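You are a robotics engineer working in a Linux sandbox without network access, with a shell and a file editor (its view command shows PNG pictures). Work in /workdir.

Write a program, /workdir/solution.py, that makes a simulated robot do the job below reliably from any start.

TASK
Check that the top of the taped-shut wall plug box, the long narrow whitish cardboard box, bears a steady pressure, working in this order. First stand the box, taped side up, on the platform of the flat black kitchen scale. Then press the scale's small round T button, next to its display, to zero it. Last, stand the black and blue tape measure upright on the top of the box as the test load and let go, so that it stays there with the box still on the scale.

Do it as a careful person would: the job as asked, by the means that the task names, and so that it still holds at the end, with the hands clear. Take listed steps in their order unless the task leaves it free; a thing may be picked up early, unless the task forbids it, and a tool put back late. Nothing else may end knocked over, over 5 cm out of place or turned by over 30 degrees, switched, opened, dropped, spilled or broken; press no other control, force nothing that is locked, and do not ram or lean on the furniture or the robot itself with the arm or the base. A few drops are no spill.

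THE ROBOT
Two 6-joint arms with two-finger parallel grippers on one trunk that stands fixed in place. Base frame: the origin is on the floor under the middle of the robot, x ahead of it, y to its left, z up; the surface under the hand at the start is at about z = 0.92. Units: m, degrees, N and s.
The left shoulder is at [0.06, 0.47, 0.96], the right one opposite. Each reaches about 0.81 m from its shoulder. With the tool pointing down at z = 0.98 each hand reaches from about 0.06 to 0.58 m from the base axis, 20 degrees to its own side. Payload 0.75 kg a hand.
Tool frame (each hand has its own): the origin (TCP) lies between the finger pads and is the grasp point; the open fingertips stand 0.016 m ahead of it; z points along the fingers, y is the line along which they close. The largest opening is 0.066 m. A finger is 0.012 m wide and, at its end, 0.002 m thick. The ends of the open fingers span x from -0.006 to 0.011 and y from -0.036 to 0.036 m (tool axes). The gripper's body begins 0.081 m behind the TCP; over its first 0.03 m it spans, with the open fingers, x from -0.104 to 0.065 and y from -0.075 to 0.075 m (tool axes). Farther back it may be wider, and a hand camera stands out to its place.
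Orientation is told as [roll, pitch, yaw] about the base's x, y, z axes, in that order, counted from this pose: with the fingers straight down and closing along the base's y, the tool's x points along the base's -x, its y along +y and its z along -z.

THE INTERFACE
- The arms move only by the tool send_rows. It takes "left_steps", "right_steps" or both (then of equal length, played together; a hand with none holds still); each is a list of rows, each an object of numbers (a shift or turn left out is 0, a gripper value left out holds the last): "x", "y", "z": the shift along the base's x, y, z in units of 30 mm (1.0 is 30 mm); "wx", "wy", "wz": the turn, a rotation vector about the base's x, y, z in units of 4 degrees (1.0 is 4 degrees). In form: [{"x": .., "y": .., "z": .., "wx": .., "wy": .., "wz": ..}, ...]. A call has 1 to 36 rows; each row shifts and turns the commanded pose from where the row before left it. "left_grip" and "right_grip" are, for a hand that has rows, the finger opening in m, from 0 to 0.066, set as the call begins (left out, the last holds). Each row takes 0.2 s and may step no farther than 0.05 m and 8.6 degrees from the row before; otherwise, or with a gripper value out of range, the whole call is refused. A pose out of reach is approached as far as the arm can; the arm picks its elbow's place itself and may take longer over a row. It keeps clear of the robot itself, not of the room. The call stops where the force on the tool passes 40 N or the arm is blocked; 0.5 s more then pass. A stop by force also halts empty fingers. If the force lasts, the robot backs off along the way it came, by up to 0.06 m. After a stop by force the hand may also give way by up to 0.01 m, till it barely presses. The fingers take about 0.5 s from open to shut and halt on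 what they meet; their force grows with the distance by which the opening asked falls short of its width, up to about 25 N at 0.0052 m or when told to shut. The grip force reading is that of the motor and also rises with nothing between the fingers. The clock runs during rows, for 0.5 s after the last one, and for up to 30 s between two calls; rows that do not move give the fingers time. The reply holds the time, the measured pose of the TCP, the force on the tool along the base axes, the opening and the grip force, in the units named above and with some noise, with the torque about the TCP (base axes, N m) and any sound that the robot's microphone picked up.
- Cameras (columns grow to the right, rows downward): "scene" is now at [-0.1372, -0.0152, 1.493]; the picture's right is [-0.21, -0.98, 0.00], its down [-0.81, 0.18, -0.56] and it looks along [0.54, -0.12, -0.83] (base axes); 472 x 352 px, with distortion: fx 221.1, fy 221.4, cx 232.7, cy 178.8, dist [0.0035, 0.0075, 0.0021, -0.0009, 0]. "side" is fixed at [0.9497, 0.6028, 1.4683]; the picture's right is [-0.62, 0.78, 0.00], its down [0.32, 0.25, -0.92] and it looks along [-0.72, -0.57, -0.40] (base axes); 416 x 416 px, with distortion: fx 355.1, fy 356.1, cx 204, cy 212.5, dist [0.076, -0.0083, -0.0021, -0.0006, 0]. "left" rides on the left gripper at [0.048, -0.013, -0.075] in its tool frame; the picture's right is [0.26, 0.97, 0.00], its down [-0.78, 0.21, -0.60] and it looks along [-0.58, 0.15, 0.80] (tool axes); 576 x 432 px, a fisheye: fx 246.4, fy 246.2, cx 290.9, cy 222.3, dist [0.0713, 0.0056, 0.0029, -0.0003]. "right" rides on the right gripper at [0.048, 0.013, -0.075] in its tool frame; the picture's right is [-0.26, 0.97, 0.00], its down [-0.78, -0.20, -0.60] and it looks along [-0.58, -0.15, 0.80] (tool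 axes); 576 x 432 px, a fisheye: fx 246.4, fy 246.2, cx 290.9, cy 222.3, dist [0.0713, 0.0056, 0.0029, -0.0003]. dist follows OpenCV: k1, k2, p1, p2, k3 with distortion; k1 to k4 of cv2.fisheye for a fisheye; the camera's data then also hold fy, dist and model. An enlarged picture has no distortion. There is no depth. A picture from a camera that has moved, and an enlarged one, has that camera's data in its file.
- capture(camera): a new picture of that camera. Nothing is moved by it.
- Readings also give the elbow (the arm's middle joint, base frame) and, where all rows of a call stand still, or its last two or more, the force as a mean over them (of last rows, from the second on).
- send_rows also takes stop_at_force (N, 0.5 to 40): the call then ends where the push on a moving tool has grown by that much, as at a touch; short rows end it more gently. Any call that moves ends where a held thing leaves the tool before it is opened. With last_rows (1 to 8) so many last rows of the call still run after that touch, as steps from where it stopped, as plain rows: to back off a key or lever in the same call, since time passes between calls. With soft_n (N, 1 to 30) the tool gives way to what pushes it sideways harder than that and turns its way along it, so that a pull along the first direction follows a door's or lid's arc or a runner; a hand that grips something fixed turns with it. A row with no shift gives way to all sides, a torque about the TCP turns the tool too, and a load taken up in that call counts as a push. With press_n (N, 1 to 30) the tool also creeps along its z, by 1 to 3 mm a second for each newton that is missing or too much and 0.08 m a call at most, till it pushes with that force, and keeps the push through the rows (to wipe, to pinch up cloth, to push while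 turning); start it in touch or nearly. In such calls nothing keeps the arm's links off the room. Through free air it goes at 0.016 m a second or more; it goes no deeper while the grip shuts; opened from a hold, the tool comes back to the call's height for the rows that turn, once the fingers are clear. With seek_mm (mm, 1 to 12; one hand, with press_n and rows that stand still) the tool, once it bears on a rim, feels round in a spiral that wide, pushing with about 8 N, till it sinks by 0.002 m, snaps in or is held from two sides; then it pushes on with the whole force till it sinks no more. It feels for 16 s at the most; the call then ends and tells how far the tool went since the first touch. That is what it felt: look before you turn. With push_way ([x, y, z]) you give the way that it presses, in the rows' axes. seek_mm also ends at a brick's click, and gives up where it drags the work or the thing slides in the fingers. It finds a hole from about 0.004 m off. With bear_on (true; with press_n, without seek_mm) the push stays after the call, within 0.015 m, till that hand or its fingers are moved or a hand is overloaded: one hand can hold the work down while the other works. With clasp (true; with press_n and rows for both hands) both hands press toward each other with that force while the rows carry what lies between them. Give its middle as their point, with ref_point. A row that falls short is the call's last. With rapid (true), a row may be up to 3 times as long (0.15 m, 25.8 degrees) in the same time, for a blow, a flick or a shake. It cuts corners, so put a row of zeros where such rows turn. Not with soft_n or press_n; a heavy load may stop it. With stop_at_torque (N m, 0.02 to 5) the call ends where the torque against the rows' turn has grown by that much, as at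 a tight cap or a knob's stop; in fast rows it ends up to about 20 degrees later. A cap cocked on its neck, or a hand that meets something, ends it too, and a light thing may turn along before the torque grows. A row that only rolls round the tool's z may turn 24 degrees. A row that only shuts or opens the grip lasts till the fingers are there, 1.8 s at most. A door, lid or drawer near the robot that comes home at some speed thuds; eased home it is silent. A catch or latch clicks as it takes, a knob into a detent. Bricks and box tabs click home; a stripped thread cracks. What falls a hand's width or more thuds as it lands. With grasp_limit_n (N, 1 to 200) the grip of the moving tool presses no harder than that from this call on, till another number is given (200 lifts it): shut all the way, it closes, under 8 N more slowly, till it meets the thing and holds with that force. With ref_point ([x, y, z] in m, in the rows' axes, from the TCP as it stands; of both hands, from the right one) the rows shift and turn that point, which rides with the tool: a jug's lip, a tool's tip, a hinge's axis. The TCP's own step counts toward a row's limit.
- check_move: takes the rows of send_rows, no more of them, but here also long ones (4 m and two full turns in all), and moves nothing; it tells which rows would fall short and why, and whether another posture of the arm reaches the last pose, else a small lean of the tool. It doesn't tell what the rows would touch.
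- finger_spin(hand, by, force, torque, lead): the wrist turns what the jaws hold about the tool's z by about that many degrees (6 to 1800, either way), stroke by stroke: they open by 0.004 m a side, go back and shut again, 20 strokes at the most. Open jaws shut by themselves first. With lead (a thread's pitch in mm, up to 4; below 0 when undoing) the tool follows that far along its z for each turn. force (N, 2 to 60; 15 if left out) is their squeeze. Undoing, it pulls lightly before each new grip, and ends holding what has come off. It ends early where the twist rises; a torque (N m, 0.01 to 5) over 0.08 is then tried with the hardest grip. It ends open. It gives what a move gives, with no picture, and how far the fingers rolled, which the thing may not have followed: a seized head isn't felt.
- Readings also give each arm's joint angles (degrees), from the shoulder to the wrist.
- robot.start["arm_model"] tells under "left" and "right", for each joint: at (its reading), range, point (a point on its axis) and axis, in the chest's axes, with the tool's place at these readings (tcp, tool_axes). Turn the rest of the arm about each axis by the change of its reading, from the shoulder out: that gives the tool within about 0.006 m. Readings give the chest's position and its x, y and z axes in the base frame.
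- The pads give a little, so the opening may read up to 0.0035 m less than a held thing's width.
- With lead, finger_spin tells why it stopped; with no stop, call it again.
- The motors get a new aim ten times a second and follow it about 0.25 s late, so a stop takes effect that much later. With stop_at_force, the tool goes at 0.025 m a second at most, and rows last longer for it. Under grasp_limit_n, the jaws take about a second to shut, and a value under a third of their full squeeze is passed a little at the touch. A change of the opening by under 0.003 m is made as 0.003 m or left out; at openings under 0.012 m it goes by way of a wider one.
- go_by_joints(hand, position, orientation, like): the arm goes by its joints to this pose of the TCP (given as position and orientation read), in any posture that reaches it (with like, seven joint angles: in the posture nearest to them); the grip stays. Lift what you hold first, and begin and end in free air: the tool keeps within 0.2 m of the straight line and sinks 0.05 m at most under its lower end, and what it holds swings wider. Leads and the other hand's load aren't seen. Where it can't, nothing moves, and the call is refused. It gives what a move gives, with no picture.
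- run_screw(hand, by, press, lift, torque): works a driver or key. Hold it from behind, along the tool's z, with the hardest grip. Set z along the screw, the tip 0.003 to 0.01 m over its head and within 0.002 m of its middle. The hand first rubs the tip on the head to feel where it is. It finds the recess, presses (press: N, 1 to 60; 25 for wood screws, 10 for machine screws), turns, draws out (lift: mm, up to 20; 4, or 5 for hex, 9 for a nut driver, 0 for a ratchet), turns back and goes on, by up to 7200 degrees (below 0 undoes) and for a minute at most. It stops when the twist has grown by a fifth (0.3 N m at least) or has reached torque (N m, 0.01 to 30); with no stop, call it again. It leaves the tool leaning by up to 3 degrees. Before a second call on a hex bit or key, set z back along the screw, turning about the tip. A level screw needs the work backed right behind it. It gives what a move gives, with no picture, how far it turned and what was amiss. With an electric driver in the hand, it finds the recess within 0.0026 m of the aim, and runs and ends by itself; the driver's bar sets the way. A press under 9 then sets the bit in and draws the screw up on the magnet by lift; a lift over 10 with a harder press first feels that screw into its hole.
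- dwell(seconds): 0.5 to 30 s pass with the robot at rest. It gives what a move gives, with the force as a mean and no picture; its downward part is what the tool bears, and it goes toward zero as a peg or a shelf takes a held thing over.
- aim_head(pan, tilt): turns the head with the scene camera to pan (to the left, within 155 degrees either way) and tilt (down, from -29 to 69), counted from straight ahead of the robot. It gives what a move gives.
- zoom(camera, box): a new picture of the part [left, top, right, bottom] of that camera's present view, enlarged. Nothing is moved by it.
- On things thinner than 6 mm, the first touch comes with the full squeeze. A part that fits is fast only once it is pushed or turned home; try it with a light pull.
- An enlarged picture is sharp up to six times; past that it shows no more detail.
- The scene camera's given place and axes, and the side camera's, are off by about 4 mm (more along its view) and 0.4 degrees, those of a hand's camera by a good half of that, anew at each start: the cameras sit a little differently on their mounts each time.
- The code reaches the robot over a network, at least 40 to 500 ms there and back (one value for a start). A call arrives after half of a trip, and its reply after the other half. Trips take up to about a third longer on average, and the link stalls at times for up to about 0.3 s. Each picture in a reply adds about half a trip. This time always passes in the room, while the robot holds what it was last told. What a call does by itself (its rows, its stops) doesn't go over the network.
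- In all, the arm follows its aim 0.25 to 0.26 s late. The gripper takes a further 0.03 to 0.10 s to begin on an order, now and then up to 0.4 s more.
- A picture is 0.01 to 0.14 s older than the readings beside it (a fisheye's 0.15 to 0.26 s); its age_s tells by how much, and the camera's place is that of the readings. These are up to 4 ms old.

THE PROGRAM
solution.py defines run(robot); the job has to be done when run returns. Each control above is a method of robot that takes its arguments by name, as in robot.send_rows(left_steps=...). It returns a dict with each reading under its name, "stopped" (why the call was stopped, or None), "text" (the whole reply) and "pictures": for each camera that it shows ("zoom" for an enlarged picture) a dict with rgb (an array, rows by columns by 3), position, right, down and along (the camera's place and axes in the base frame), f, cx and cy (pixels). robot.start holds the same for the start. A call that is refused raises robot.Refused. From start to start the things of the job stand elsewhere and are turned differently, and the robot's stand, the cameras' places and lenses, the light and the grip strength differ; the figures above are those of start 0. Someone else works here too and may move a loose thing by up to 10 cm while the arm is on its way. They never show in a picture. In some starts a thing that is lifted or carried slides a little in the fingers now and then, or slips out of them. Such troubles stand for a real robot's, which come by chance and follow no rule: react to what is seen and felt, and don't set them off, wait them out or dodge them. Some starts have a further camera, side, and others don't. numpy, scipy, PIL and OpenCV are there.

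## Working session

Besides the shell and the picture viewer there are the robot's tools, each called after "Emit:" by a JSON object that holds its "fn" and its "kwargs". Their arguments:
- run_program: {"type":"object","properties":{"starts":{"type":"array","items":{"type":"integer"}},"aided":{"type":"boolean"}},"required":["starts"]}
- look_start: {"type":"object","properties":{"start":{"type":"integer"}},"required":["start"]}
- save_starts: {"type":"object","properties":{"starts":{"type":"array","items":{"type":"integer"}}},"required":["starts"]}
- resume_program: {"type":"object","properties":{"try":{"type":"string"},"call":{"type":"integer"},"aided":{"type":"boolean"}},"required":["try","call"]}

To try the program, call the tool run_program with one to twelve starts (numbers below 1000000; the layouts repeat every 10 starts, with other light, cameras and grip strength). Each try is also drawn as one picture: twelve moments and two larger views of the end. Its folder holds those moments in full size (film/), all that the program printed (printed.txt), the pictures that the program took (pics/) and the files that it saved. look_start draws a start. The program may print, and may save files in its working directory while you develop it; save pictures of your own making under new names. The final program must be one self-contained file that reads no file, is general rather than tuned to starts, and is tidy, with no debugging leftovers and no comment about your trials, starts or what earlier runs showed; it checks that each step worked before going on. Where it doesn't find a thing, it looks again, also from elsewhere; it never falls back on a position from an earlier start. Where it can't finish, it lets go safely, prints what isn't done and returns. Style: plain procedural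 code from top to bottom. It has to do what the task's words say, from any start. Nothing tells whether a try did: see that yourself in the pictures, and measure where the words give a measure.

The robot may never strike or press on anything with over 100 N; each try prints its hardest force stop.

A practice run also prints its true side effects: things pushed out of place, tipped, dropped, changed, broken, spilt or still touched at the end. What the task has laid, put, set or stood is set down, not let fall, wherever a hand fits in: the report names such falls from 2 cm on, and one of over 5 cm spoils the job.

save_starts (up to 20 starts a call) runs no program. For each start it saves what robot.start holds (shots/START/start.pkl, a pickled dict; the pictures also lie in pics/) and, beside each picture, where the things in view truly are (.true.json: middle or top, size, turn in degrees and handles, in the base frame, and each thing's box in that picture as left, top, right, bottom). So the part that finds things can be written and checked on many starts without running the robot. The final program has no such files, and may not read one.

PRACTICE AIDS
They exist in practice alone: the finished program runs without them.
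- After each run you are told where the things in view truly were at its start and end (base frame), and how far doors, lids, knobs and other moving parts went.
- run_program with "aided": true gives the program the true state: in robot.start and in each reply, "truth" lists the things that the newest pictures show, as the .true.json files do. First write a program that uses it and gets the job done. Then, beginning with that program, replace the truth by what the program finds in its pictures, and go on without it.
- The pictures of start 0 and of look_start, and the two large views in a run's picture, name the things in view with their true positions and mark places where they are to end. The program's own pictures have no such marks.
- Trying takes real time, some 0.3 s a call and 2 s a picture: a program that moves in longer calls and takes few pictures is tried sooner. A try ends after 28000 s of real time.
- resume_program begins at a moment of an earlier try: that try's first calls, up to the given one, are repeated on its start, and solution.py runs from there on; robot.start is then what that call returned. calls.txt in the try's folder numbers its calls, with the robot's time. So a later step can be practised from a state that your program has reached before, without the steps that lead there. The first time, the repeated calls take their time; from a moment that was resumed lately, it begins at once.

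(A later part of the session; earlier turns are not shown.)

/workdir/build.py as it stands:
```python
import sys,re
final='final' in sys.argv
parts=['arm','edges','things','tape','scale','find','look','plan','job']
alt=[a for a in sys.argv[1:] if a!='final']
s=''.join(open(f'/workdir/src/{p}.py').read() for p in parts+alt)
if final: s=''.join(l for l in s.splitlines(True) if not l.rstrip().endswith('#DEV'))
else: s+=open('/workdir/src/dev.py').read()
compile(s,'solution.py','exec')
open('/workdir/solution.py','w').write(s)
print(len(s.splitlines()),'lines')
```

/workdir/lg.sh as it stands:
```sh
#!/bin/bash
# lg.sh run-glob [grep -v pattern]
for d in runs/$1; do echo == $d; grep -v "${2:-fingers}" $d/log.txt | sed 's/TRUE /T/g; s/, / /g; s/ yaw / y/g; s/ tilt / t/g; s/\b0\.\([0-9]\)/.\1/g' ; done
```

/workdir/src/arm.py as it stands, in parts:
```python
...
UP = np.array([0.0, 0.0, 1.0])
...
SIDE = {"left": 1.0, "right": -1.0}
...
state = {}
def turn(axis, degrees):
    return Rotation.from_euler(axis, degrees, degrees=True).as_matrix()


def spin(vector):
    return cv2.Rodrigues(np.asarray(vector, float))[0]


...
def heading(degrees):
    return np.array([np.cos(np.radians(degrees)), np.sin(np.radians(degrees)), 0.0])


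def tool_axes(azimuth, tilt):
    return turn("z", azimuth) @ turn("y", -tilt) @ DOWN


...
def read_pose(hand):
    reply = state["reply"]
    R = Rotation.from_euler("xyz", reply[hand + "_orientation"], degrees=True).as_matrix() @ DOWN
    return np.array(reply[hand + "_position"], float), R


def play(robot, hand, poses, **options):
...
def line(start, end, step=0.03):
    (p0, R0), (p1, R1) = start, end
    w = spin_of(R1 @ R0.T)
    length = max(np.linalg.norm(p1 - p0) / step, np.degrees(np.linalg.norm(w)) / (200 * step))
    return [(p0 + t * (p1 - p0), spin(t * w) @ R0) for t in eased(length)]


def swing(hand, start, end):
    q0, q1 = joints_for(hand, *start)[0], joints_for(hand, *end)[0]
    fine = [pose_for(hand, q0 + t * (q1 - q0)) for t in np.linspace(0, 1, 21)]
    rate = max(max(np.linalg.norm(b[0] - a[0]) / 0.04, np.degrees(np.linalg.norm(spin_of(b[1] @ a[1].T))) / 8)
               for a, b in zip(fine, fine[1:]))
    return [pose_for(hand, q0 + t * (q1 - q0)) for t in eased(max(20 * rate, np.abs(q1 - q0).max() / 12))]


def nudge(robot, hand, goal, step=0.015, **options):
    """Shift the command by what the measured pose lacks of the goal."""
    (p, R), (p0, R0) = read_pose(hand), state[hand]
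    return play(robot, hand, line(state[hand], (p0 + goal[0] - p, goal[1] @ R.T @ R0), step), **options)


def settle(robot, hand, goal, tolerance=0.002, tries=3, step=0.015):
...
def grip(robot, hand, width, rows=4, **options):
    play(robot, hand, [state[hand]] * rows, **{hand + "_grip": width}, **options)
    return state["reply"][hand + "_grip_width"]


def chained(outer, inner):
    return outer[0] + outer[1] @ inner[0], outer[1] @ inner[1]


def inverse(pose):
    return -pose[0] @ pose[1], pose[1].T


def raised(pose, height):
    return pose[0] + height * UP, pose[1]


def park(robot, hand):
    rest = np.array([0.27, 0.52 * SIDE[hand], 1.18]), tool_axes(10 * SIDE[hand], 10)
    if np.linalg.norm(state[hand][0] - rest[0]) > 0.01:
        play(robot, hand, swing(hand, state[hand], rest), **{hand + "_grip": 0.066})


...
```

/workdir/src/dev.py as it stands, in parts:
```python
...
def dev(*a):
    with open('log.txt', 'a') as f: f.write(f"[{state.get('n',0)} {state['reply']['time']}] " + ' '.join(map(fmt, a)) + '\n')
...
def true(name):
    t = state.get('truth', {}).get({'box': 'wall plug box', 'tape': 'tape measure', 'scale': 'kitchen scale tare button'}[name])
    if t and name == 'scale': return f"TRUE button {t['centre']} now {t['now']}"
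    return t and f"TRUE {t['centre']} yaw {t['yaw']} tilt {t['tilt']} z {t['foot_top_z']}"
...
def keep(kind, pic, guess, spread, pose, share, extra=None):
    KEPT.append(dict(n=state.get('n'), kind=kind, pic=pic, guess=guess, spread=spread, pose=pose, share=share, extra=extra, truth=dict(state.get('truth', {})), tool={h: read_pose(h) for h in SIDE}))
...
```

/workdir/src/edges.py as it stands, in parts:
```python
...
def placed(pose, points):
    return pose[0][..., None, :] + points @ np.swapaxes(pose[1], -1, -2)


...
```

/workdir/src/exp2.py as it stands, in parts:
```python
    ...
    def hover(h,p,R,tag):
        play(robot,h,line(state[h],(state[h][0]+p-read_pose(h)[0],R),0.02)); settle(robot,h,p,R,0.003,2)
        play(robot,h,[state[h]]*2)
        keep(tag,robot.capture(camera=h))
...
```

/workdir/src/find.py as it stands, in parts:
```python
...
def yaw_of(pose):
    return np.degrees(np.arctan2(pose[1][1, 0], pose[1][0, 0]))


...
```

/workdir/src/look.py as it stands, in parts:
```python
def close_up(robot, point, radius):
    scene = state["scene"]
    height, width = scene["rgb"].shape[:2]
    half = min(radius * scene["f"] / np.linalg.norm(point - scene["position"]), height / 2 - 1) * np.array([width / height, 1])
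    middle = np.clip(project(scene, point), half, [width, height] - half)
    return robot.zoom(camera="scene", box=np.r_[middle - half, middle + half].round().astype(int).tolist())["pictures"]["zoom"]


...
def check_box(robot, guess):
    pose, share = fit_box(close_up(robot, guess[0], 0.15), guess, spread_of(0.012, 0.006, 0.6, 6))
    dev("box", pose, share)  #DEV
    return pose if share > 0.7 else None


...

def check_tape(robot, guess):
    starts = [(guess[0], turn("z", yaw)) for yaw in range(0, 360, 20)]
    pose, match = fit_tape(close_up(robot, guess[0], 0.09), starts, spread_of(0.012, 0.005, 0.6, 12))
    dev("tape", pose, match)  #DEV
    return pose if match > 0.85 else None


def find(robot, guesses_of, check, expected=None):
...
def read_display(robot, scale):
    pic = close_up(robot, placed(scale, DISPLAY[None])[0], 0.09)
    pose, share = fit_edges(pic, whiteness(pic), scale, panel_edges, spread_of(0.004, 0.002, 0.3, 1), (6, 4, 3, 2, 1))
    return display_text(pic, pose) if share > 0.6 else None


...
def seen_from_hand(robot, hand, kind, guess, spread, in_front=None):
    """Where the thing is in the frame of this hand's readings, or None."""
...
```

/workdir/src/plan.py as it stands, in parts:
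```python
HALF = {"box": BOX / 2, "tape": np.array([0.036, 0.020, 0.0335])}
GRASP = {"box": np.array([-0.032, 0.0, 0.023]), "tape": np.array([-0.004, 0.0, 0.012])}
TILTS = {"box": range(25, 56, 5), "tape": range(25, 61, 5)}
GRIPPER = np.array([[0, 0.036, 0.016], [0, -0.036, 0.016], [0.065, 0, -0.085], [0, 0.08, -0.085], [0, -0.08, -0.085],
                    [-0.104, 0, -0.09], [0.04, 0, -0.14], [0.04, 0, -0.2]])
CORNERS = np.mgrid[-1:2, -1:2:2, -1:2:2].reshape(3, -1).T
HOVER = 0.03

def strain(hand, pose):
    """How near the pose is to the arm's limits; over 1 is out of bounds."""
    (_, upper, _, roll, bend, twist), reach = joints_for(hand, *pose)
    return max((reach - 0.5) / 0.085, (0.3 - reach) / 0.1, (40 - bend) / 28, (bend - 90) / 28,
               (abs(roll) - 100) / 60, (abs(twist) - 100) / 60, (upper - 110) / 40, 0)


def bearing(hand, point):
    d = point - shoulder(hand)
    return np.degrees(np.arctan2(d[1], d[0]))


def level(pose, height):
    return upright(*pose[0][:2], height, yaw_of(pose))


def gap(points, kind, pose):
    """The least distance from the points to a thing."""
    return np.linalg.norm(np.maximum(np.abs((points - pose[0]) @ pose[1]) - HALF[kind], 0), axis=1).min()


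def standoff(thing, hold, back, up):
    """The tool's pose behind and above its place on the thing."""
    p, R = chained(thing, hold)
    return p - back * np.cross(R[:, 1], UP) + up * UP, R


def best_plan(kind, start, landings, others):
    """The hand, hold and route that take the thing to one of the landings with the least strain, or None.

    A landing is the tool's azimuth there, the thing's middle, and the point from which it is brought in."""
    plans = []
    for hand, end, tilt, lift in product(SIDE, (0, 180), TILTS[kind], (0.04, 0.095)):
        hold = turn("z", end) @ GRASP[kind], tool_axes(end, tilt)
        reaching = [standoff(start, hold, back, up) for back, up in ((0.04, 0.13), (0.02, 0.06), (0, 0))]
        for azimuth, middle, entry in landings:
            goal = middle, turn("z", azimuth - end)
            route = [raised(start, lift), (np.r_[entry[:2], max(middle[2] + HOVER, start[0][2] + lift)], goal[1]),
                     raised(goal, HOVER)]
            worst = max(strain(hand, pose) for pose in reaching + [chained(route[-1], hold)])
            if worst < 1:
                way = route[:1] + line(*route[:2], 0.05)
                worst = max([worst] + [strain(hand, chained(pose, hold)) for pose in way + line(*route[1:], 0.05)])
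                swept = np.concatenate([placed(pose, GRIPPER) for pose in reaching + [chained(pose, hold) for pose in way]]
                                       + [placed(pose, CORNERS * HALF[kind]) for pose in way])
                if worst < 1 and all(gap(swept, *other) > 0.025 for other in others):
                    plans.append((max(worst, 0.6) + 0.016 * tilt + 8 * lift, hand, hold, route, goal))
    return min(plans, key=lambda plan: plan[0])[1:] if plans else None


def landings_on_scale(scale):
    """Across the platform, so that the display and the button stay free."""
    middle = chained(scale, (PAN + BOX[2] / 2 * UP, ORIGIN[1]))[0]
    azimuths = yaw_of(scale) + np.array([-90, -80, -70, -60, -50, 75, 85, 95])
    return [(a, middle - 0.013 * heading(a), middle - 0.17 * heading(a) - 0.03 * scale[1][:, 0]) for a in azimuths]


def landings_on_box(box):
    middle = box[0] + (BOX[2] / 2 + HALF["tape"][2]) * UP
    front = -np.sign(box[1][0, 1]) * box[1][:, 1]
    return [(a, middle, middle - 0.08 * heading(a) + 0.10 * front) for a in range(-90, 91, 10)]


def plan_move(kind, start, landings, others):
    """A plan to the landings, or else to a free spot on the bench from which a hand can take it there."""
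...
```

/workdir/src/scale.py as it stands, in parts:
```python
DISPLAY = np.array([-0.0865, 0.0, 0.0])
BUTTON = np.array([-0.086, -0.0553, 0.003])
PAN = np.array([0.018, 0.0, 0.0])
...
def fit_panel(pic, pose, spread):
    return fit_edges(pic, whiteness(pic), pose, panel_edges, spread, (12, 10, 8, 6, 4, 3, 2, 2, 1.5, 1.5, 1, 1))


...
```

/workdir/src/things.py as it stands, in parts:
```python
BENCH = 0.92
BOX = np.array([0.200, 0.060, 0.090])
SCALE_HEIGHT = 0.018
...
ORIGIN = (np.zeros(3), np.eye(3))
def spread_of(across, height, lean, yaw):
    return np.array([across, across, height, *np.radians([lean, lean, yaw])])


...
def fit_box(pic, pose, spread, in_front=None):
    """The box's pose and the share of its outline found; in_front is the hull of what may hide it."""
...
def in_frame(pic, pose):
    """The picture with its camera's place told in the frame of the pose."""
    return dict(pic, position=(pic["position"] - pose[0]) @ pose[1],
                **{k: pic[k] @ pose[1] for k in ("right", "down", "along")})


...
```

View /workdir/v/m.png

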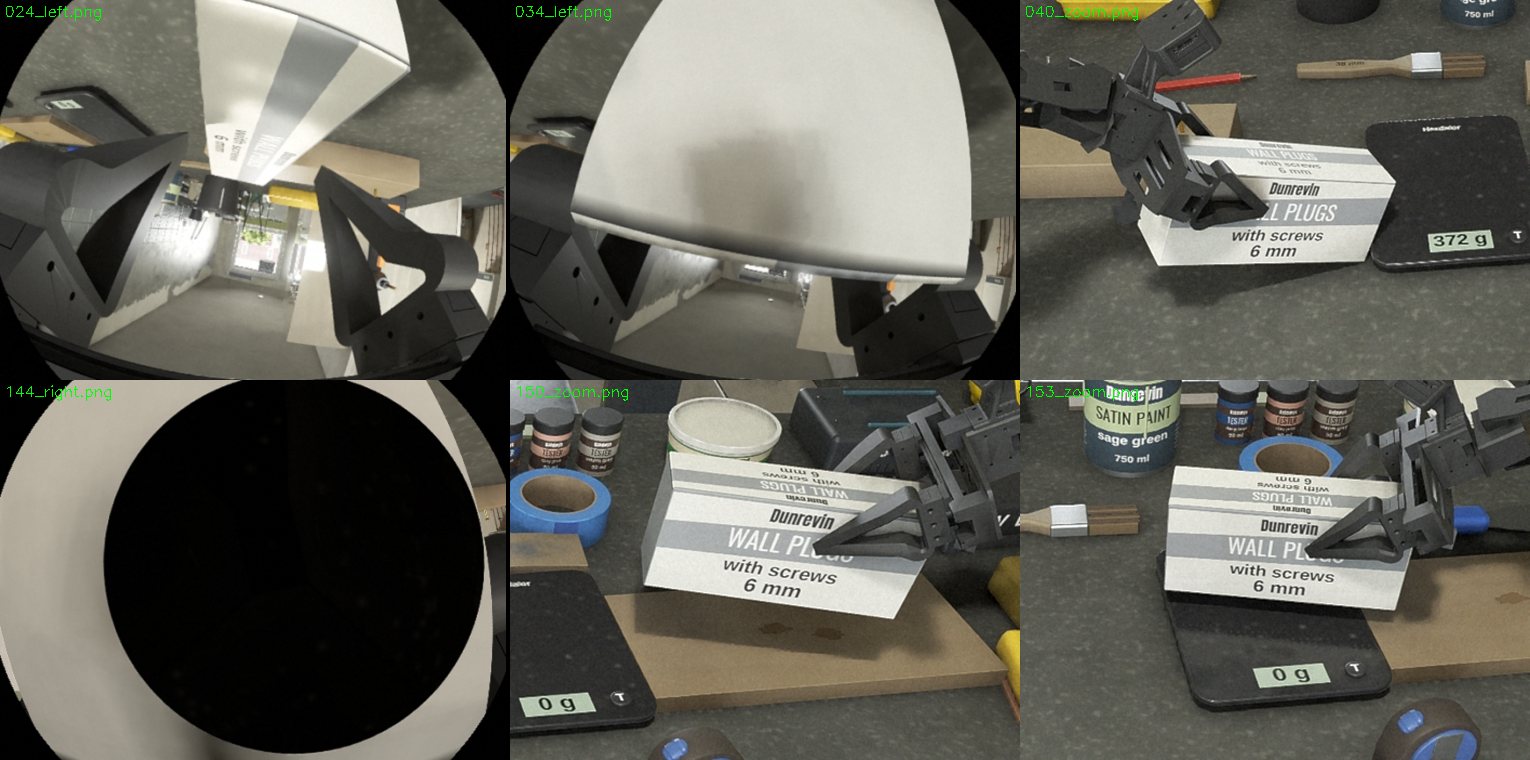

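```bash
cd /workdir && cp src/job.py src/job_old.txt && python3 - <<'EOF'
import re
p='src/plan.py'; s=open(p).read()
s=s.replace('"tape": np.array([-0.004, 0.0, 0.012])','"tape": np.array([-0.004, 0.0, 0.010])')
s=s.replace('HOVER = 0.03','HOVER = {"box": 0.03, "tape": 0.04}')
s=s.replace('''            route = [raised(start, lift), (np.r_[entry[:2], max(middle[2] + HOVER, start[0][2] + lift)], goal[1]),
                     raised(goal, HOVER)]''','''            height = max(middle[2] + HOVER[kind], start[0][2] + lift)
            route = [raised(start, lift), (np.r_[entry[:2], height], goal[1]), raised(goal, HOVER[kind])]''')
s=s.replace('np.array([-90, -80, -70, -60, -50, 75, 85, 95])','np.array([-75, -70, -60, -50, 75, 85, 95])')
s=s.replace('middle - 0.17 * heading(a)','middle - 0.22 * heading(a)')
open(p,'w').write(s)

p='src/look.py'; s=open(p).read()
s=s.replace('''    pose, share = fit_box(close_up(robot, guess[0], 0.15), guess, spread_of(0.012, 0.006, 0.6, 6))
    dev("box", pose, share)  #DEV
    return pose if share > 0.7 else None
''','''    pic = close_up(robot, guess[0], 0.15)
    for spread, least in ((spread_of(0.012, 0.006, 0.6, 6), 0.7), (spread_of(0.014, 0.01, 5, 8), 0.85)):
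        pose, share = fit_box(pic, guess, spread)
        dev("box", pose, share)  #DEV
        if share > least:
            return pose
    return None
''')
s=s.replace('''def check_tape(robot''','''def check_panel(robot, guess):
    pose, share = fit_panel(close_up(robot, placed(guess, DISPLAY[None])[0], 0.09), guess, spread_of(0.01, 0.003, 0.3, 3))
    dev("panel", pose, share)  #DEV
    return pose if share > 0.7 else None


def check_tape(robot''')
open(p,'w').write(s)
EOF
cat > src/job.py <<'EOF'


WIDTH = {"box": (0.054, 0.063), "tape": (0.029, 0.044)}
LOOKS = {"box": ((0.055, 0.11), (0.03, 0.075), (0.012, 0.050)), "tape": ((0.05, 0.09), (0.03, 0.05), (0.02, 0.035))}
SQUEEZE = {"box": 16, "tape": 24}
FINGERTIP = np.array([0.0083, 0.0, 0.0175])
WIDE, NARROW = spread_of(0.014, 0.012, 3, 3), spread_of(0.003, 0.003, 1, 1)
IN_FINGERS = np.r_[0.012, 0.012, 0.012, np.radians([2, 6, 3])]


def holding(hand, kind):
    return WIDTH[kind][0] < state["reply"][hand + "_grip_width"] < WIDTH[kind][1]


def shift_hand(robot, hand, by, step=0.012):
    return play(robot, hand, line(state[hand], (state[hand][0] + by, state[hand][1]), step))


def withdraw(robot, hand):
    """Open the fingers, draw them clear and take the arm out of the view."""
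    grip(robot, hand, 0.066)
    shift_hand(robot, hand, 0.08 * UP - 0.04 * np.cross(state[hand][1][:, 1], UP))
    park(robot, hand)


def take(robot, hand, kind, pose, hold):
    """Home in on the thing with the hand's camera and grip it; gives the hold as it came out, or None."""
    play(robot, hand, swing(hand, state[hand], standoff(pose, hold, 0.04, 0.15)))
    looks = LOOKS[kind]
    for count, (back, up) in enumerate(looks + looks[-1:] * 5):
        nudge(robot, hand, standoff(pose, hold, back, up))
        pose = seen_from_hand(robot, hand, kind, pose, NARROW if count else WIDE)
        if pose is None:
            return None
        aside = (standoff(pose, hold, back, up)[0] - read_pose(hand)[0]) @ pose[1][:, 1]
        dev("off", (standoff(pose, hold, back, up)[0] - read_pose(hand)[0]) @ pose[1] * 1e3)  #DEV
        if count >= len(looks) - 1 and abs(aside) < (0.0012 if kind == "box" else 0.003):
            break
    for share in (0.75, 0.5, 0.25, 0, 0):
        goal = standoff(pose, hold, share * back, share * up)
        nudge(robot, hand, goal)
        dev("in", (goal[0] - read_pose(hand)[0]) @ pose[1] * 1e3, true(kind))  #DEV
        if read_pose(hand)[0][2] - goal[0][2] > 0.009:
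            return None
    p, R = read_pose(hand)
    hold = (p - pose[0]) @ pose[1] * [1, 0, 1], turn("z", -yaw_of(pose)) @ R
    grip(robot, hand, 0.0, 7, grasp_limit_n=SQUEEZE[kind])
    dev("grip", state["reply"][hand + "_grip_width"], state["reply"][hand + "_grasp_force"], hold, true(kind))  #DEV
    return hold if holding(hand, kind) else None


def held_box(robot, hand, hold):
    """Where the scene camera sees the box in the fingers, about which it may have swung down, or None."""
    p, R = read_pose(hand)
    p = p - state["bias"]
    pic, fits = close_up(robot, chained((p, R), inverse(hold))[0], 0.17), []
    for droop in (0, 14, 28, 42):
        guess = chained((p, R @ turn("y", droop)), inverse(hold))
        pose, share = fit_box(in_frame(pic, guess), ORIGIN, IN_FINGERS, (placed((p, R), GRIPPER) - guess[0]) @ guess[1])
        fits.append((share, chained(guess, pose)))
        if share > 0.85:
            break
    share, pose = max(fits, key=lambda fit: fit[0])
    dev("held", pose, [round(float(f[0]), 2) for f in fits], true("box"))  #DEV
    keep("held", pic, (p, R), hold, pose, share)  #DEV
    return pose if share > 0.65 else None


def level_box(robot, hand, hold):
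    """Look at the held box; if it hangs, rock it level on its low edge and lift it again. True if it hung."""
    limit = 10
    for count in range(12):
        box = held_box(robot, hand, hold)
        if box is None:
            break
        grasp, far = chained(box, hold)[0], -np.sign(hold[0][0])
        edge = placed(box, BOX[None] * [far / 2, 0, -0.5])[0]
        droop = -np.degrees(np.arcsin(far * box[1][2, 0]))
        state["bias"] = read_pose(hand)[0] - grasp
        state["sag"] = max(grasp[2] - edge[2] - hold[0][2] - BOX[2] / 2, 0)
        if droop < limit:
            break
        limit = 4
        arc = spin(-far * np.radians(min(droop, 8)) * box[1][:, 1])
        if not shift_hand(robot, hand, edge + arc @ (grasp - edge) - grasp, 0.006) or not holding(hand, "box"):
            break
    if count:
        shift_hand(robot, hand, 0.035 * UP, 0.008)
    return count > 0


def carry(robot, hand, kind, hold, pose):
    """Bring the held thing to the pose; false if it doesn't get there in the fingers."""
    for _ in range(4):
        p, R = chained(pose, hold)
        arrived = settle(robot, hand, (p + state["bias"] + state["sag"] * UP, R), 0.004, 2, 0.015)
        dev("carried", read_pose(hand), state["reply"][hand + "_grip_width"], true(kind))  #DEV
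        if not holding(hand, kind):
            return False
        if not (kind == "box" and level_box(robot, hand, hold)) and arrived:
            return holding(hand, kind)
    return False


def scale_in_place(robot, scale):
    seen = None if read_display(robot, scale) else find(robot, scale_guesses, check_scale)
    return seen is None or np.linalg.norm((seen[0] - scale[0])[:2]) < 0.015


def aim_at_box(robot, hand, hold, box):
    """Correct the aim by where the hand's camera sees the box past the tape measure; false if the box has gone."""
    tape = placed(chained(read_pose(hand), inverse(hold)), 1.15 * CORNERS * HALF["tape"])
    seen = seen_from_hand(robot, hand, "box", (box[0] + state["bias"], box[1]), WIDE, tape)
    if seen:
        state["bias"] = seen[0] - box[0] + (seen[1][:, 2] - UP) * (BOX[2] / 2 + HALF["tape"][2])
        return True
    seen = find(robot, box_guesses, check_box, box)
    return seen is None or np.linalg.norm((seen[0] - box[0])[:2]) < 0.015


def set_down(robot, hand, scale):
    """Lower in small steps till the scale shows a load or the hand sinks no more."""
    watch = scale is not None and read_display(robot, scale) == "zero"
    heights, patience = [read_pose(hand)[0][2]], 6 if watch else 4
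    while len(heights) < 50 and shift_hand(robot, hand, -0.004 * UP):
        heights.append(read_pose(hand)[0][2])
        dev("down", heights[-1], true("box"), true("tape"))  #DEV
        if watch and read_display(robot, scale) == "load":
            shift_hand(robot, hand, -(0.008 + state["sag"]) * UP, 0.004)
            break
        if len(heights) > patience and heights[-1 - patience] - heights[-1] < 0.006:
            break


def move(robot, kind, start, plan, scale, box):
    """Take the box or the tape measure along the planned route and stand it down; put it back if the way fails."""
    hand, hold, (lifted, entry, hover), goal = plan
    dev("plan", kind, hand, hold, goal)  #DEV
    staging = goal[0][2] < BENCH + HALF[kind][2] + 0.005
    legs = 5 if kind == "box" and not staging else 1
    route = [lifted] + [(p, goal[1]) for p in np.linspace(entry[0], hover[0], legs + 1)]
    hold = take(robot, hand, kind, start, hold)
    if hold:
        state["bias"], state["sag"] = read_pose(hand)[0] - chained(start, hold)[0], 0.0
        for count, pose in enumerate(route):
            going = carry(robot, hand, kind, hold, pose)
            if going and count and not staging:
                going = scale_in_place(robot, scale) if kind == "box" else aim_at_box(robot, hand, hold, box)
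            if not going:
                goal, staging = start, True
                for pose in route[:min(count, 2)][::-1]:
                    if holding(hand, kind):
                        carry(robot, hand, kind, hold, pose)
                break
        if holding(hand, kind):
            carry(robot, hand, kind, hold, raised(goal, 0.015))
        if holding(hand, kind):
            set_down(robot, hand, None if staging else scale)
    withdraw(robot, hand)
    dev("left", true(kind))  #DEV


def press_button(robot, scale, box, depth):
    """Home in on the T button, press it with the shut fingertips and let go; false if it wasn't reached."""
    hand, holds = "right", []
    facing = np.clip(bearing(hand, placed(scale, BUTTON[None])[0]) - yaw_of(scale), 20, 50)
    for azimuth, tilt in product((facing, facing - 15), range(15, 51, 5)):
        R = tool_axes(azimuth, tilt)
        hold = BUTTON - 0.002 * heading(azimuth) - R @ FINGERTIP, R
        near = 0.025 - gap(placed(chained(scale, hold), GRIPPER[2:]), "box", box)
        holds.append((max(strain(hand, standoff(scale, hold, 0, 0.02)), 0.7) + 30 * max(near, 0), hold))
    hold = min(holds, key=lambda option: option[0])[1]
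    dev("button hold", hold)  #DEV
    play(robot, hand, swing(hand, state[hand], standoff(scale, hold, 0.05, 0.14)))
    for count, (back, up) in enumerate(((0.04, 0.09), (0.02, 0.05), (0, 0.02), (0, 0.012), (0, 0.006))):
        nudge(robot, hand, standoff(scale, hold, back, up))
        scale = seen_from_hand(robot, hand, "scale", scale, NARROW if count else WIDE)
        if scale is None:
            break
        dev("off", (standoff(scale, hold, back, up)[0] - read_pose(hand)[0]) * 1e3)  #DEV
        if count == 1:
            grip(robot, hand, 0.0)
    else:
        nudge(robot, hand, standoff(scale, hold, 0, 0.002))
        shift_hand(robot, hand, -depth * UP, 0.004)
        dev("press", (read_pose(hand)[0] - chained(scale, hold)[0]) * 1e3, true("scale"))  #DEV
        shift_hand(robot, hand, (depth + 0.04) * UP)
    withdraw(robot, hand)
    return scale is not None


def stands_on(thing, support, reach):
    return np.abs((thing[0] - support[0]) @ support[1])[:2].max() < reach


def work(robot):
    """Look afresh each round and do the first step that is still open; gives what isn't done."""
    scale = box = tape = None
    presses, zeroed, open_step = 0, False, None
    for _ in range(16):
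        if scale is None or read_display(robot, scale) is None:
            scale = find(robot, scale_guesses, check_scale) or (scale and (check_panel(robot, scale) or scale))
        if scale is None:
            return "the scale wasn't found"
        scale = level(scale, BENCH + SCALE_HEIGHT)
        box = find(robot, box_guesses, check_box, box)
        tape = find(robot, tape_guesses, check_tape, tape)
        shown = read_display(robot, scale)
        dev("ROUND", shown, true("box"), true("tape"))  #DEV
        if box is None or tape is None:
            return "the box or the tape measure wasn't found standing"
        pan = chained(scale, (PAN, ORIGIN[1]))
        box = level(box, BENCH + BOX[2] / 2 + SCALE_HEIGHT * stands_on(box, pan, 0.07))
        loaded = tape[0][2] > box[0][2] + 0.04
        tape = level(tape, HALF["tape"][2] + (box[0][2] + BOX[2] / 2 if loaded else BENCH))
        zeroed = zeroed or (presses > 0 and shown == "zero")
        if not stands_on(box, pan, 0.045 if zeroed else 0.03) or gap(placed(scale, BUTTON[None]), "box", box) < 0.02:
            presses, zeroed, open_step = 0, False, "the box isn't on the scale"
            plan = None if loaded else plan_move("box", box, landings_on_scale(scale), [("tape", tape)])
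            if plan is None:
                break
            move(robot, "box", box, plan, scale, None)
            box = plan[3]
        elif not zeroed:
            open_step = "the scale isn't zeroed"
            presses += press_button(robot, scale, box, 0.016 + 0.008 * min(presses, 4))
        elif not loaded:
            open_step = "the tape measure isn't on the box"
            plan = plan_move("tape", tape, landings_on_box(box), [("box", box)])
            if plan is None:
                break
            move(robot, "tape", tape, plan, scale, box)
            tape = plan[3]
        else:
            return None if shown == "load" else "the scale doesn't show the test load"
    return open_step


def run(robot):
    state.clear()
    state.update(reply=robot.start, sag=0.0)
    try:
        for hand in SIDE:
            state[hand] = read_pose(hand)
            park(robot, hand)
        problem = work(robot)
    except robot.Refused as refusal:
        problem = f"a call was refused ({refusal})"
        for hand in SIDE:
            state[hand] = read_pose(hand)
            if holding(hand, "box") or holding(hand, "tape"):
                set_down(robot, hand, None)
            withdraw(robot, hand)
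    print("Not done: " + problem if problem else "Done: the tape measure stands on the box on the zeroed scale.")
EOF
python3 build.py; cat t5.py
```

```text
1002 lines
import time
for f in ('arm','edges','things','tape','scale','find','plan'): exec(open(f'/workdir/src/{f}.py').read())
L=[((0.335,0.104,167),(0.3,-0.288,4),(0.53,-0.1)),((0.379,0.318,-15),(0.419,-0.259,104),(0.53,0)),((0.324,0.254,26),(0.352,-0.126,39),(0.53,0)),
((0.449,0.148,-5),(0.325,-0.235,-38),(0.53,0)),((0.301,0.195,-56),(0.307,-0.214,178),(0.53,0)),((0.295,0.211,-118),(0.332,-0.11,178),(0.53,0.1)),
((0.496,0.339,-96),(0.415,-0.211,-7),(0.58,0.05)),((0.333,0.248,109),(0.434,-0.291,-55),(0.53,0)),((0.377,0.143,-178),(0.439,-0.293,-122),(0.53,-0.1)),((0.303,0.226,-109),(0.358,-0.282,-40),(0.53,0))]
def desc(kind,start,plan):
    if not plan: return 'NONE'
    hand,hold,route,goal=plan
    tilt=np.degrees(np.arccos(-hold[1][2,2]))
    az=lambda P:np.degrees(np.arctan2(*chained(P,hold)[1][1::-1,2]))
    return f"{hand[0]} tilt {tilt:.0f} az {az(start):.0f}->{az(goal):.0f} lift {route[0][0][2]-start[0][2]:.2f} s {strain(hand,chained(start,hold)):.2f} {strain(hand,chained(route[-1],hold)):.2f} to {np.round(goal[0][:2],2)}"
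def solve(b,t,s):
    scale=upright(*s,0.938,0); box=upright(*b[:2],0.965,b[2]); tape=upright(*t[:2],0.9535,t[2]); out=[]
    for k in range(2):
        p=plan_move('box',box,landings_on_scale(scale),[('tape',tape)]); out.append('B '+desc('box',box,p))
        if not p: return out
        box=p[3]
        if box[0][2]>0.97: break
    for k in range(2):
        p=plan_move('tape',tape,landings_on_box(box),[('box',box)]); out.append('T '+desc('tape',tape,p))
        if not p: return out
        tape=p[3]
        if tape[0][2]>0.97: break
    return out
if __name__=='__main__':
    for i,l in enumerate(L):
        t0=time.time(); print(i,' | '.join(solve(*l)),round(time.time()-t0,1))
```

```bash
cd /workdir && python3 t5.py
```

```text
0 B l tilt 55 az -13->-60 lift 0.04 s 0.07 0.93 to [ 0.54 -0.09] | T r tilt 45 az 4->40 lift 0.04 s 0.56 0.62 to [ 0.54 -0.09] 0.4
1 B l tilt 40 az -15->-50 lift 0.04 s 0.32 0.65 to [0.54 0.01] | T r tilt 60 az 104->50 lift 0.04 s 0.38 0.73 to [0.54 0.01] 0.4
2 B l tilt 40 az 26->-50 lift 0.04 s 0.14 0.65 to [0.54 0.01] | T r tilt 55 az 39->40 lift 0.04 s 0.93 0.90 to [0.54 0.01] 0.4
3 B l tilt 40 az -5->-50 lift 0.04 s 0.00 0.65 to [0.54 0.01] | T r tilt 60 az -38->40 lift 0.04 s 0.49 0.73 to [0.54 0.01] 0.4
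4 B l tilt 40 az -56->-50 lift 0.04 s 0.40 0.65 to [0.54 0.01] | T r tilt 60 az -2->40 lift 0.04 s 0.40 0.73 to [0.54 0.01] 0.4
5 B l tilt 25 az -118->-50 lift 0.04 s 0.00 0.60 to [0.54 0.11] | T r tilt 25 az -2->0 lift 0.04 s 0.00 0.59 to [0.33 0.  ] | T l tilt 45 az 0->-50 lift 0.04 s 0.08 0.53 to [0.54 0.11] 1.1
6 B l tilt 45 az -96->-50 lift 0.04 s 0.16 0.55 to [0.59 0.06] | T r tilt 25 az -7->0 lift 0.04 s 0.00 0.59 to [0.33 0.  ] | T l tilt 60 az 0->-40 lift 0.04 s 0.12 0.63 to [0.59 0.06] 0.9
7 B l tilt 40 az -71->-50 lift 0.04 s 0.06 0.65 to [0.54 0.01] | T r tilt 60 az -55->40 lift 0.04 s 0.40 0.73 to [0.54 0.01] 0.4
8 B l tilt 55 az 2->-50 lift 0.04 s 0.11 0.87 to [ 0.54 -0.09] | T r tilt 45 az 58->40 lift 0.04 s 0.02 0.60 to [ 0.54 -0.09] 0.4
9 B l tilt 40 az -109->-50 lift 0.04 s 0.12 0.65 to [0.54 0.01] | T r tilt 60 az -40->40 lift 0.04 s 0.47 0.73 to [0.54 0.01] 0.4
```

Emit:
{"fn": "run_program", "kwargs": {"starts": [1,0,2,5], "aided": true}}

```text
start 1: the program ran to its end; ended at 634 s after 427 calls; force stops 0; side effects: none; picture: runs/011_start1/film.png
truly, at the start (base frame, m): wall plug box middle [0.379, 0.318, 0.965], turned -15.0 degrees; kitchen scale pan top [0.548, 0.0, 0.938], turned -90.0 degrees; kitchen scale tare button middle [0.444, -0.055, 0.939], slid to -0.0 (shut 0.0, open 0.002); tape measure middle [0.419, -0.259, 0.953], turned 104.0 degrees; right batten screw middle [0.584, 0.27, 0.975], slid to 0.0 (shut 0.0, open 0.022); kitchen scale middle [0.53, 0.0, 0.929], turned -90.0 degrees; screw batten middle [0.58, 0.38, 0.942], turned -88.0 degrees
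truly, at the end (base frame, m): wall plug box middle [0.543, 0.005, 0.983], turned -59.0 degrees; kitchen scale pan top [0.548, 0.0, 0.938], turned -90.0 degrees; kitchen scale tare button middle [0.444, -0.055, 0.939], slid to -0.0 (shut 0.0, open 0.002); tape measure middle [0.542, 0.007, 1.061], turned 49.0 degrees; sanding block middle [0.55, -0.57, 0.936], turned -5.0 degrees; screw batten middle [0.58, 0.38, 0.942], turned -88.0 degrees; microwave power dial middle [0.577, -0.84, 1.114], turned to 180.0 degrees (shut 0.0, open 180.0)
truly, parts that move: kitchen scale tare button slides from 0 (shut) to 2 (open) mm: -0 at the start, -0 to 2 on the way, -0 at the end; right batten screw slides from 0 (shut) to 22 (open) mm: 0 at the start, 0 to 0 on the way, 0 at the end; microwave power dial turns from 0 (shut) to 180 (open) degrees: 180 at the start, 180 to 180 on the way, 180 at the end; left batten screw slides from 0 (shut) to 22 (open) mm: 0 at the start, 0 to 0 on the way, 0 at the end; middle batten screw slides from 0 (shut) to 22 (open) mm: 22 at the start, 22 to 22 on the way, 22 at the end
Done: the tape measure stands on the box on the zeroed scale.

start 0: the program ran to its end; ended at 225 s after 172 calls; force stops 0; side effects: none; picture: runs/011_start0/film.png
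truly, at the start (base frame, m): wall plug box middle [0.335, 0.104, 0.965], turned 167.0 degrees; kitchen scale pan top [0.548, -0.1, 0.938], turned -90.0 degrees; kitchen scale tare button middle [0.444, -0.155, 0.939], slid to -0.0 (shut 0.0, open 0.002); tape measure middle [0.3, -0.288, 0.953], turned 4.0 degrees; left batten screw middle [0.576, 0.39, 0.975], slid to 0.0 (shut 0.0, open 0.022); kitchen scale middle [0.53, -0.1, 0.929], turned -90.0 degrees; screw batten middle [0.58, 0.28, 0.942], turned -88.0 degrees; driver bit middle [0.715, 0.51, 1.134], turned to 0.0 degrees (shut 0.0, open 360.0); dented board middle [0.59, -0.42, 0.929], turned -89.0 degrees
truly, at the end (base frame, m): wall plug box middle [0.535, -0.092, 0.983], turned 130.0 degrees; kitchen scale pan top [0.548, -0.1, 0.938], turned -90.0 degrees; kitchen scale tare button middle [0.444, -0.155, 0.939], slid to -0.0 (shut 0.0, open 0.002); tape measure middle [0.538, -0.088, 1.061], turned 20.0 degrees; left batten screw middle [0.576, 0.39, 0.975], slid to 0.0 (shut 0.0, open 0.022); sanding block middle [0.55, -0.67, 0.936], turned -5.0 degrees; dented board middle [0.59, -0.42, 0.929], turned -89.0 degrees
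truly, parts that move: kitchen scale tare button slides from 0 (shut) to 2 (open) mm: -0 at the start, -0 to 2 on the way, -0 at the end; left batten screw slides from 0 (shut) to 22 (open) mm: 0 at the start, 0 to 0 on the way, 0 at the end; driver bit turns from 0 (shut) to 360 (open) degrees: 0 at the start, 0 to 0 on the way, 0 at the end; right batten screw slides from 0 (shut) to 22 (open) mm: 0 at the start, 0 to 0 on the way, 0 at the end; middle batten screw slides from 0 (shut) to 22 (open) mm: 22 at the start, 22 to 22 on the way, 22 at the end
Done: the tape measure stands on the box on the zeroed scale.

start 2: the program ran to its end; ended at 600 s after 374 calls; force stops 0; side effects: none; picture: runs/011_start2/film.png
truly, at the start (base frame, m): wall plug box middle [0.324, 0.254, 0.965], turned 26.0 degrees; kitchen scale pan top [0.548, 0.0, 0.938], turned -90.0 degrees; kitchen scale tare button middle [0.444, -0.055, 0.939], slid to -0.0 (shut 0.0, open 0.002); tape measure middle [0.352, -0.126, 0.953], turned 39.0 degrees; kitchen scale middle [0.53, 0.0, 0.929], turned -90.0 degrees; right batten screw middle [0.584, 0.27, 0.975], slid to 0.0 (shut 0.0, open 0.022); middle batten screw middle [0.58, 0.38, 0.953], slid to 0.022 (shut 0.0, open 0.022); screw batten middle [0.58, 0.38, 0.942], turned -88.0 degrees
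truly, at the end (base frame, m): wall plug box middle [0.539, 0.006, 0.983], turned -52.0 degrees; kitchen scale pan top [0.548, 0.0, 0.938], turned -90.0 degrees; kitchen scale tare button middle [0.444, -0.055, 0.939], slid to -0.0 (shut 0.0, open 0.002); tape measure middle [0.352, -0.126, 0.953], turned 39.0 degrees; sanding block middle [0.55, -0.57, 0.936], turned -5.0 degrees; middle batten screw middle [0.58, 0.38, 0.953], slid to 0.022 (shut 0.0, open 0.022); screw batten middle [0.58, 0.38, 0.942], turned -88.0 degrees; microwave power dial middle [0.576, -0.841, 1.114], turned to 180.0 degrees (shut 0.0, open 180.0)
truly, parts that move: kitchen scale tare button slides from 0 (shut) to 2 (open) mm: -0 at the start, -0 to -0 on the way, -0 at the end; right batten screw slides from 0 (shut) to 22 (open) mm: 0 at the start, 0 to 0 on the way, 0 at the end; middle batten screw slides from 0 (shut) to 22 (open) mm: 22 at the start, 22 to 22 on the way, 22 at the end; left batten screw slides from 0 (shut) to 22 (open) mm: 0 at the start, 0 to 0 on the way, 0 at the end; microwave power dial turns from 0 (shut) to 180 (open) degrees: 180 at the start, 180 to 180 on the way, 180 at the end
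Not done: the scale isn't zeroed

start 5: the program ran to its end; ended at 240 s after 182 calls; force stops 0; side effects: none; picture: runs/011_start5/film.png
truly, at the start (base frame, m): wall plug box middle [0.295, 0.211, 0.965], turned -118.0 degrees; kitchen scale pan top [0.548, 0.1, 0.938], turned -90.0 degrees; kitchen scale tare button middle [0.444, 0.045, 0.939], slid to -0.0 (shut 0.0, open 0.002); tape measure middle [0.332, -0.11, 0.953], turned 178.0 degrees; sanding block middle [0.55, -0.47, 0.936], turned -5.0 degrees; kitchen scale middle [0.53, 0.1, 0.929], turned -90.0 degrees; microwave timer dial middle [0.577, -0.74, 1.017], turned to -0.0 degrees (shut 0.0, open 300.0); decorator sponge middle [0.65, -0.55, 0.94]; dented board middle [0.59, -0.22, 0.929], turned -89.0 degrees
truly, at the end (base frame, m): wall plug box middle [0.536, 0.106, 0.983], turned -59.0 degrees; kitchen scale pan top [0.548, 0.1, 0.938], turned -90.0 degrees; kitchen scale tare button middle [0.444, 0.045, 0.939], slid to -0.0 (shut 0.0, open 0.002); tape measure middle [0.537, 0.104, 1.061], turned 140.0 degrees; sanding block middle [0.55, -0.47, 0.936], turned -5.0 degrees; microwave power dial middle [0.577, -0.74, 1.114], turned to 180.0 degrees (shut 0.0, open 180.0); screw batten middle [0.58, 0.48, 0.942], turned -88.0 degrees; microwave timer dial middle [0.577, -0.74, 1.017], turned to -0.0 degrees (shut 0.0, open 300.0)
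truly, parts that move: kitchen scale tare button slides from 0 (shut) to 2 (open) mm: -0 at the start, -0 to 2 on the way, -0 at the end; microwave timer dial turns from 0 (shut) to 300 (open) degrees: -0 at the start, -0 to -0 on the way, -0 at the end; microwave power dial turns from 0 (shut) to 180 (open) degrees: 180 at the start, 180 to 180 on the way, 180 at the end; right batten screw slides from 0 (shut) to 22 (open) mm: 0 at the start, 0 to 0 on the way, 0 at the end; left batten screw slides from 0 (shut) to 22 (open) mm: 0 at the start, 0 to 0 on the way, 0 at the end; middle batten screw slides from 0 (shut) to 22 (open) mm: 22 at the start, 22 to 22 on the way, 22 at the end
Done: the tape measure stands on the box on the zeroed scale.
```

```bash
cd /workdir && ./lg.sh '011_start2' 'fingers\| in \| off \|down' | cut -c1-200 | head -60
```

```text
== runs/011_start2
[5 10.2] scale <[.5443 .0061 .9365] [.1 .1 -.1]> .9316
[7 10.2] box <[.3348 .2611 .9675] [.5 -.1 25.9]> 1
[9 10.2] tape <[.3584 -.1188 .9606] [.4 -.1 37.6]> .9595
[10 10.2] ROUND zero T[.324 .254 .965] y26.0 t0 z [.92 1.01] T[.352 -.126 .953] y39.0 t1 z [.92 .987]
[10 10.2] plan box left <[-.032 .0 .023] [180.0 45.0 180.0]> <[.554 .016 .983] [.0 .0 -50.1]>
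[14 22.6] hand sees box <[.3244 .2509 .9648] [-1.9 -.2 27.7]> 1 T[.324 .254 .965] y26.0 t0 z [.92 1.01]
[17 26.9] hand sees box <[.324 .2519 .9651] [-2.0 -.3 27.5]> .9875 T[.324 .254 .965] y26.0 t0 z [.92 1.01]
[20 31.8] hand sees box <[.3241 .2521 .9648] [-2.2 -.6 27.6]> .9615 T[.324 .254 .965] y26.0 t0 z [.92 1.01]
[26 42.2] grip .0587 15.4 <[-.0314 .0 .0211] [-177.1 45.5 -177.9]> T[.325 .253 .965] y26.0 t0 z [.92 1.01]
[28 44.7] carried <[.2956 .2382 1.0252] [-177.5 45.3 -152.7]> .0587 T[.325 .252 1.005] y24.0 t0 z [.959 1.05]
[29 44.7] held <[.3371 .2595 1.006] [1.5 -.7 24.5]> [1.0] T[.325 .252 1.005] y24.0 t0 z [.96 1.051]
[32 55.2] carried <[.3601 .19 1.0375] [-176.8 45.6 132.3]> .0587 T[.38 .165 1.018] y-51.0 t0 z [.972 1.063]
[33 55.2] held <[.3917 .1715 1.0187] [1.5 .4 -51.3]> [.96] T[.38 .165 1.017] y-52.0 t0 z [.972 1.063]
[36 58.9] carried <[.3919 .161 1.0291] [-177.1 45.3 131.9]> .0587 T[.412 .136 1.009] y-52.0 t0 z [.964 1.054]
[37 58.9] held <[.4239 .1428 1.0103] [1.2 .2 -51.8]> [.9] T[.412 .136 1.009] y-52.0 t0 z [.964 1.054]
[39 61.8] carried <[.425 .1309 1.0354] [-177.3 46.0 131.8]> .0587 T[.445 .105 1.015] y-52.0 t1 z [.969 1.062]
[40 61.8] held <[.4577 .1121 1.0163] [1.5 -.5 -51.9]> [.98] T[.445 .105 1.016] y-52.0 t1 z [.969 1.062]
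[42 64.8] carried <[.4561 .0967 1.0313] [-176.8 45.3 132.7]> .0587 T[.477 .072 1.011] y-51.0 t0 z [.966 1.056]
[43 64.8] held <[.4897 .0786 1.0109] [.6 -.1 -51.5]> [.88] T[.477 .072 1.011] y-51.0 t0 z [.966 1.056]
[45 67.7] carried <[.4876 .0654 1.0316] [-177.3 45.3 131.9]> .0587 T[.508 .04 1.012] y-52.0 t0 z [.966 1.057]
[46 67.7] held <[.5219 .0467 1.0111] [1.0 -.2 -51.9]> [.9] T[.508 .04 1.012] y-52.0 t0 z [.966 1.057]
[48 70.6] carried <[.5204 .0342 1.0327] [-177.3 45.6 131.9]> .0587 T[.541 .009 1.013] y-52.0 t0 z [.967 1.058]
[49 70.6] held <[.5556 .0154 1.0116] [.7 -.5 -52.0]> [.94] T[.541 .009 1.013] y-52.0 t0 z [.967 1.058]
[52 73.7] carried <[.5176 .0339 1.0184] [-176.9 45.5 131.8]> .0587 T[.538 .008 .998] y-52.0 t0 z [.953 1.044]
[53 73.7] held <[.5521 .015 .9974] [.5 -.3 -52.3]> [.92] T[.538 .008 .998] y-52.0 t0 z [.953 1.044]
[68 93.8] left T[.539 .006 .983] y-52.0 t0 z [.938 1.028]
[71 93.8] box <[.5534 .0126 .9814] [.8 -.2 -52.5]> 1
[73 93.8] tape <[.3617 -.1195 .957] [.4 .0 37.6]> .9582
[74 93.8] ROUND load T[.539 .006 .983] y-52.0 t0 z [.938 1.028] T[.352 -.126 .953] y39.0 t1 z [.92 .987]
[74 93.8] button hold <[-.0861 -.0554 .0223] [-180.0 20.0 -133.3]>
[78 106.6] hand sees scale <[.5305 -.0012 .9378] [-1.0 -.7 2.0]> .9324 Tbutton [.444 -.055 .939] now -.0
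[81 110.8] hand sees scale <[.5299 .0004 .9374] [-1.2 -.7 2.1]> .7838 Tbutton [.444 -.055 .939] now -.0
[85 117.2] hand sees scale <[.5297 .0013 .9371] [-1.2 -.5 2.1]> .6216 Tbutton [.444 -.055 .939] now -.0
[91 128.6] box <[.5534 .0126 .9814] [.8 -.2 -52.4]> 1
[93 128.6] tape <[.364 -.1199 .9546] [.3 -.1 38.2]> .9592
[94 128.6] ROUND load T[.539 .006 .983] y-52.0 t0 z [.938 1.028] T[.352 -.126 .953] y39.0 t1 z [.92 .987]
[94 128.6] button hold <[-.0861 -.0554 .0223] [-180.0 20.0 -133.3]>
[98 141.2] hand sees scale <[.5306 -.0012 .9376] [-1.0 -.8 2.1]> .9324 Tbutton [.444 -.055 .939] now -.0
[101 146.7] hand sees scale <[.5297 .0005 .9377] [-1.2 -.8 2.1]> .7838 Tbutton [.444 -.055 .939] now -.0
[105 151.9] hand sees scale <[.5302 .0017 .9374] [-1.4 -.8 2.1]> .6081 Tbutton [.444 -.055 .939] now -.0
[111 163.4] box <[.5534 .0126 .9813] [.8 -.2 -52.5]> 1
[113 163.4] tape <[.3625 -.1196 .9563] [.4 -.1 37.9]> .96
[114 163.4] ROUND load T[.539 .006 .983] y-52.0 t0 z [.938 1.028] T[.352 -.126 .953] y39.0 t1 z [.92 .987]
[114 163.4] button hold <[-.0861 -.0554 .0223] [-180.0 20.0 -133.3]>
[118 176.4] hand sees scale <[.5308 -.0005 .9364] [-.9 -.4 2.1]> 1 Tbutton [.444 -.055 .939] now -.0
[121 180.0] hand sees scale <[.5298 .0006 .9367] [-1.1 -.4 2.1]> .8108 Tbutton [.444 -.055 .939] now -.0
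[125 185.1] hand sees scale <[.5301 .002 .9365] [-1.3 -.4 2.2]> .6081 Tbutton [.444 -.055 .939] now -.0
[131 196.5] box <[.5534 .0126 .9814] [.8 -.2 -52.5]> 1
[133 196.5] tape <[.3685 -.1209 .9495] [.5 -.1 38.0]> .9589
[134 196.5] ROUND load T[.539 .006 .983] y-52.0 t0 z [.938 1.028] T[.352 -.126 .953] y39.0 t1 z [.92 .987]
[134 196.5] button hold <[-.0861 -.0554 .0223] [-180.0 20.0 -133.3]>
[138 209.4] hand sees scale <[.5304 -.0015 .9374] [-1.3 -.4 1.9]> .9324 Tbutton [.444 -.055 .939] now -.0
[141 212.9] hand sees scale <[.5301 .0 .9373] [-1.3 -.4 1.9]> .7973 Tbutton [.444 -.055 .939] now -.0
[145 218.1] hand sees scale <[.5299 .0011 .9371] [-1.3 -.3 2.0]> .6351 Tbutton [.444 -.055 .939] now -.0
[151 229.5] box <[.5534 .0126 .9814] [.8 -.2 -52.5]> 1
[153 229.5] tape <[.3649 -.1203 .9536] [.4 -.0 38.0]> .9578
[154 229.5] ROUND load T[.539 .006 .983] y-52.0 t0 z [.938 1.028] T[.352 -.126 .953] y39.0 t1 z [.92 .987]
[154 229.5] button hold <[-.0861 -.0554 .0223] [-180.0 20.0 -133.3]>
[158 242.3] hand sees scale <[.5307 -.0005 .937] [-.8 -.6 2.2]> .9865 Tbutton [.444 -.055 .939] now -.0
```

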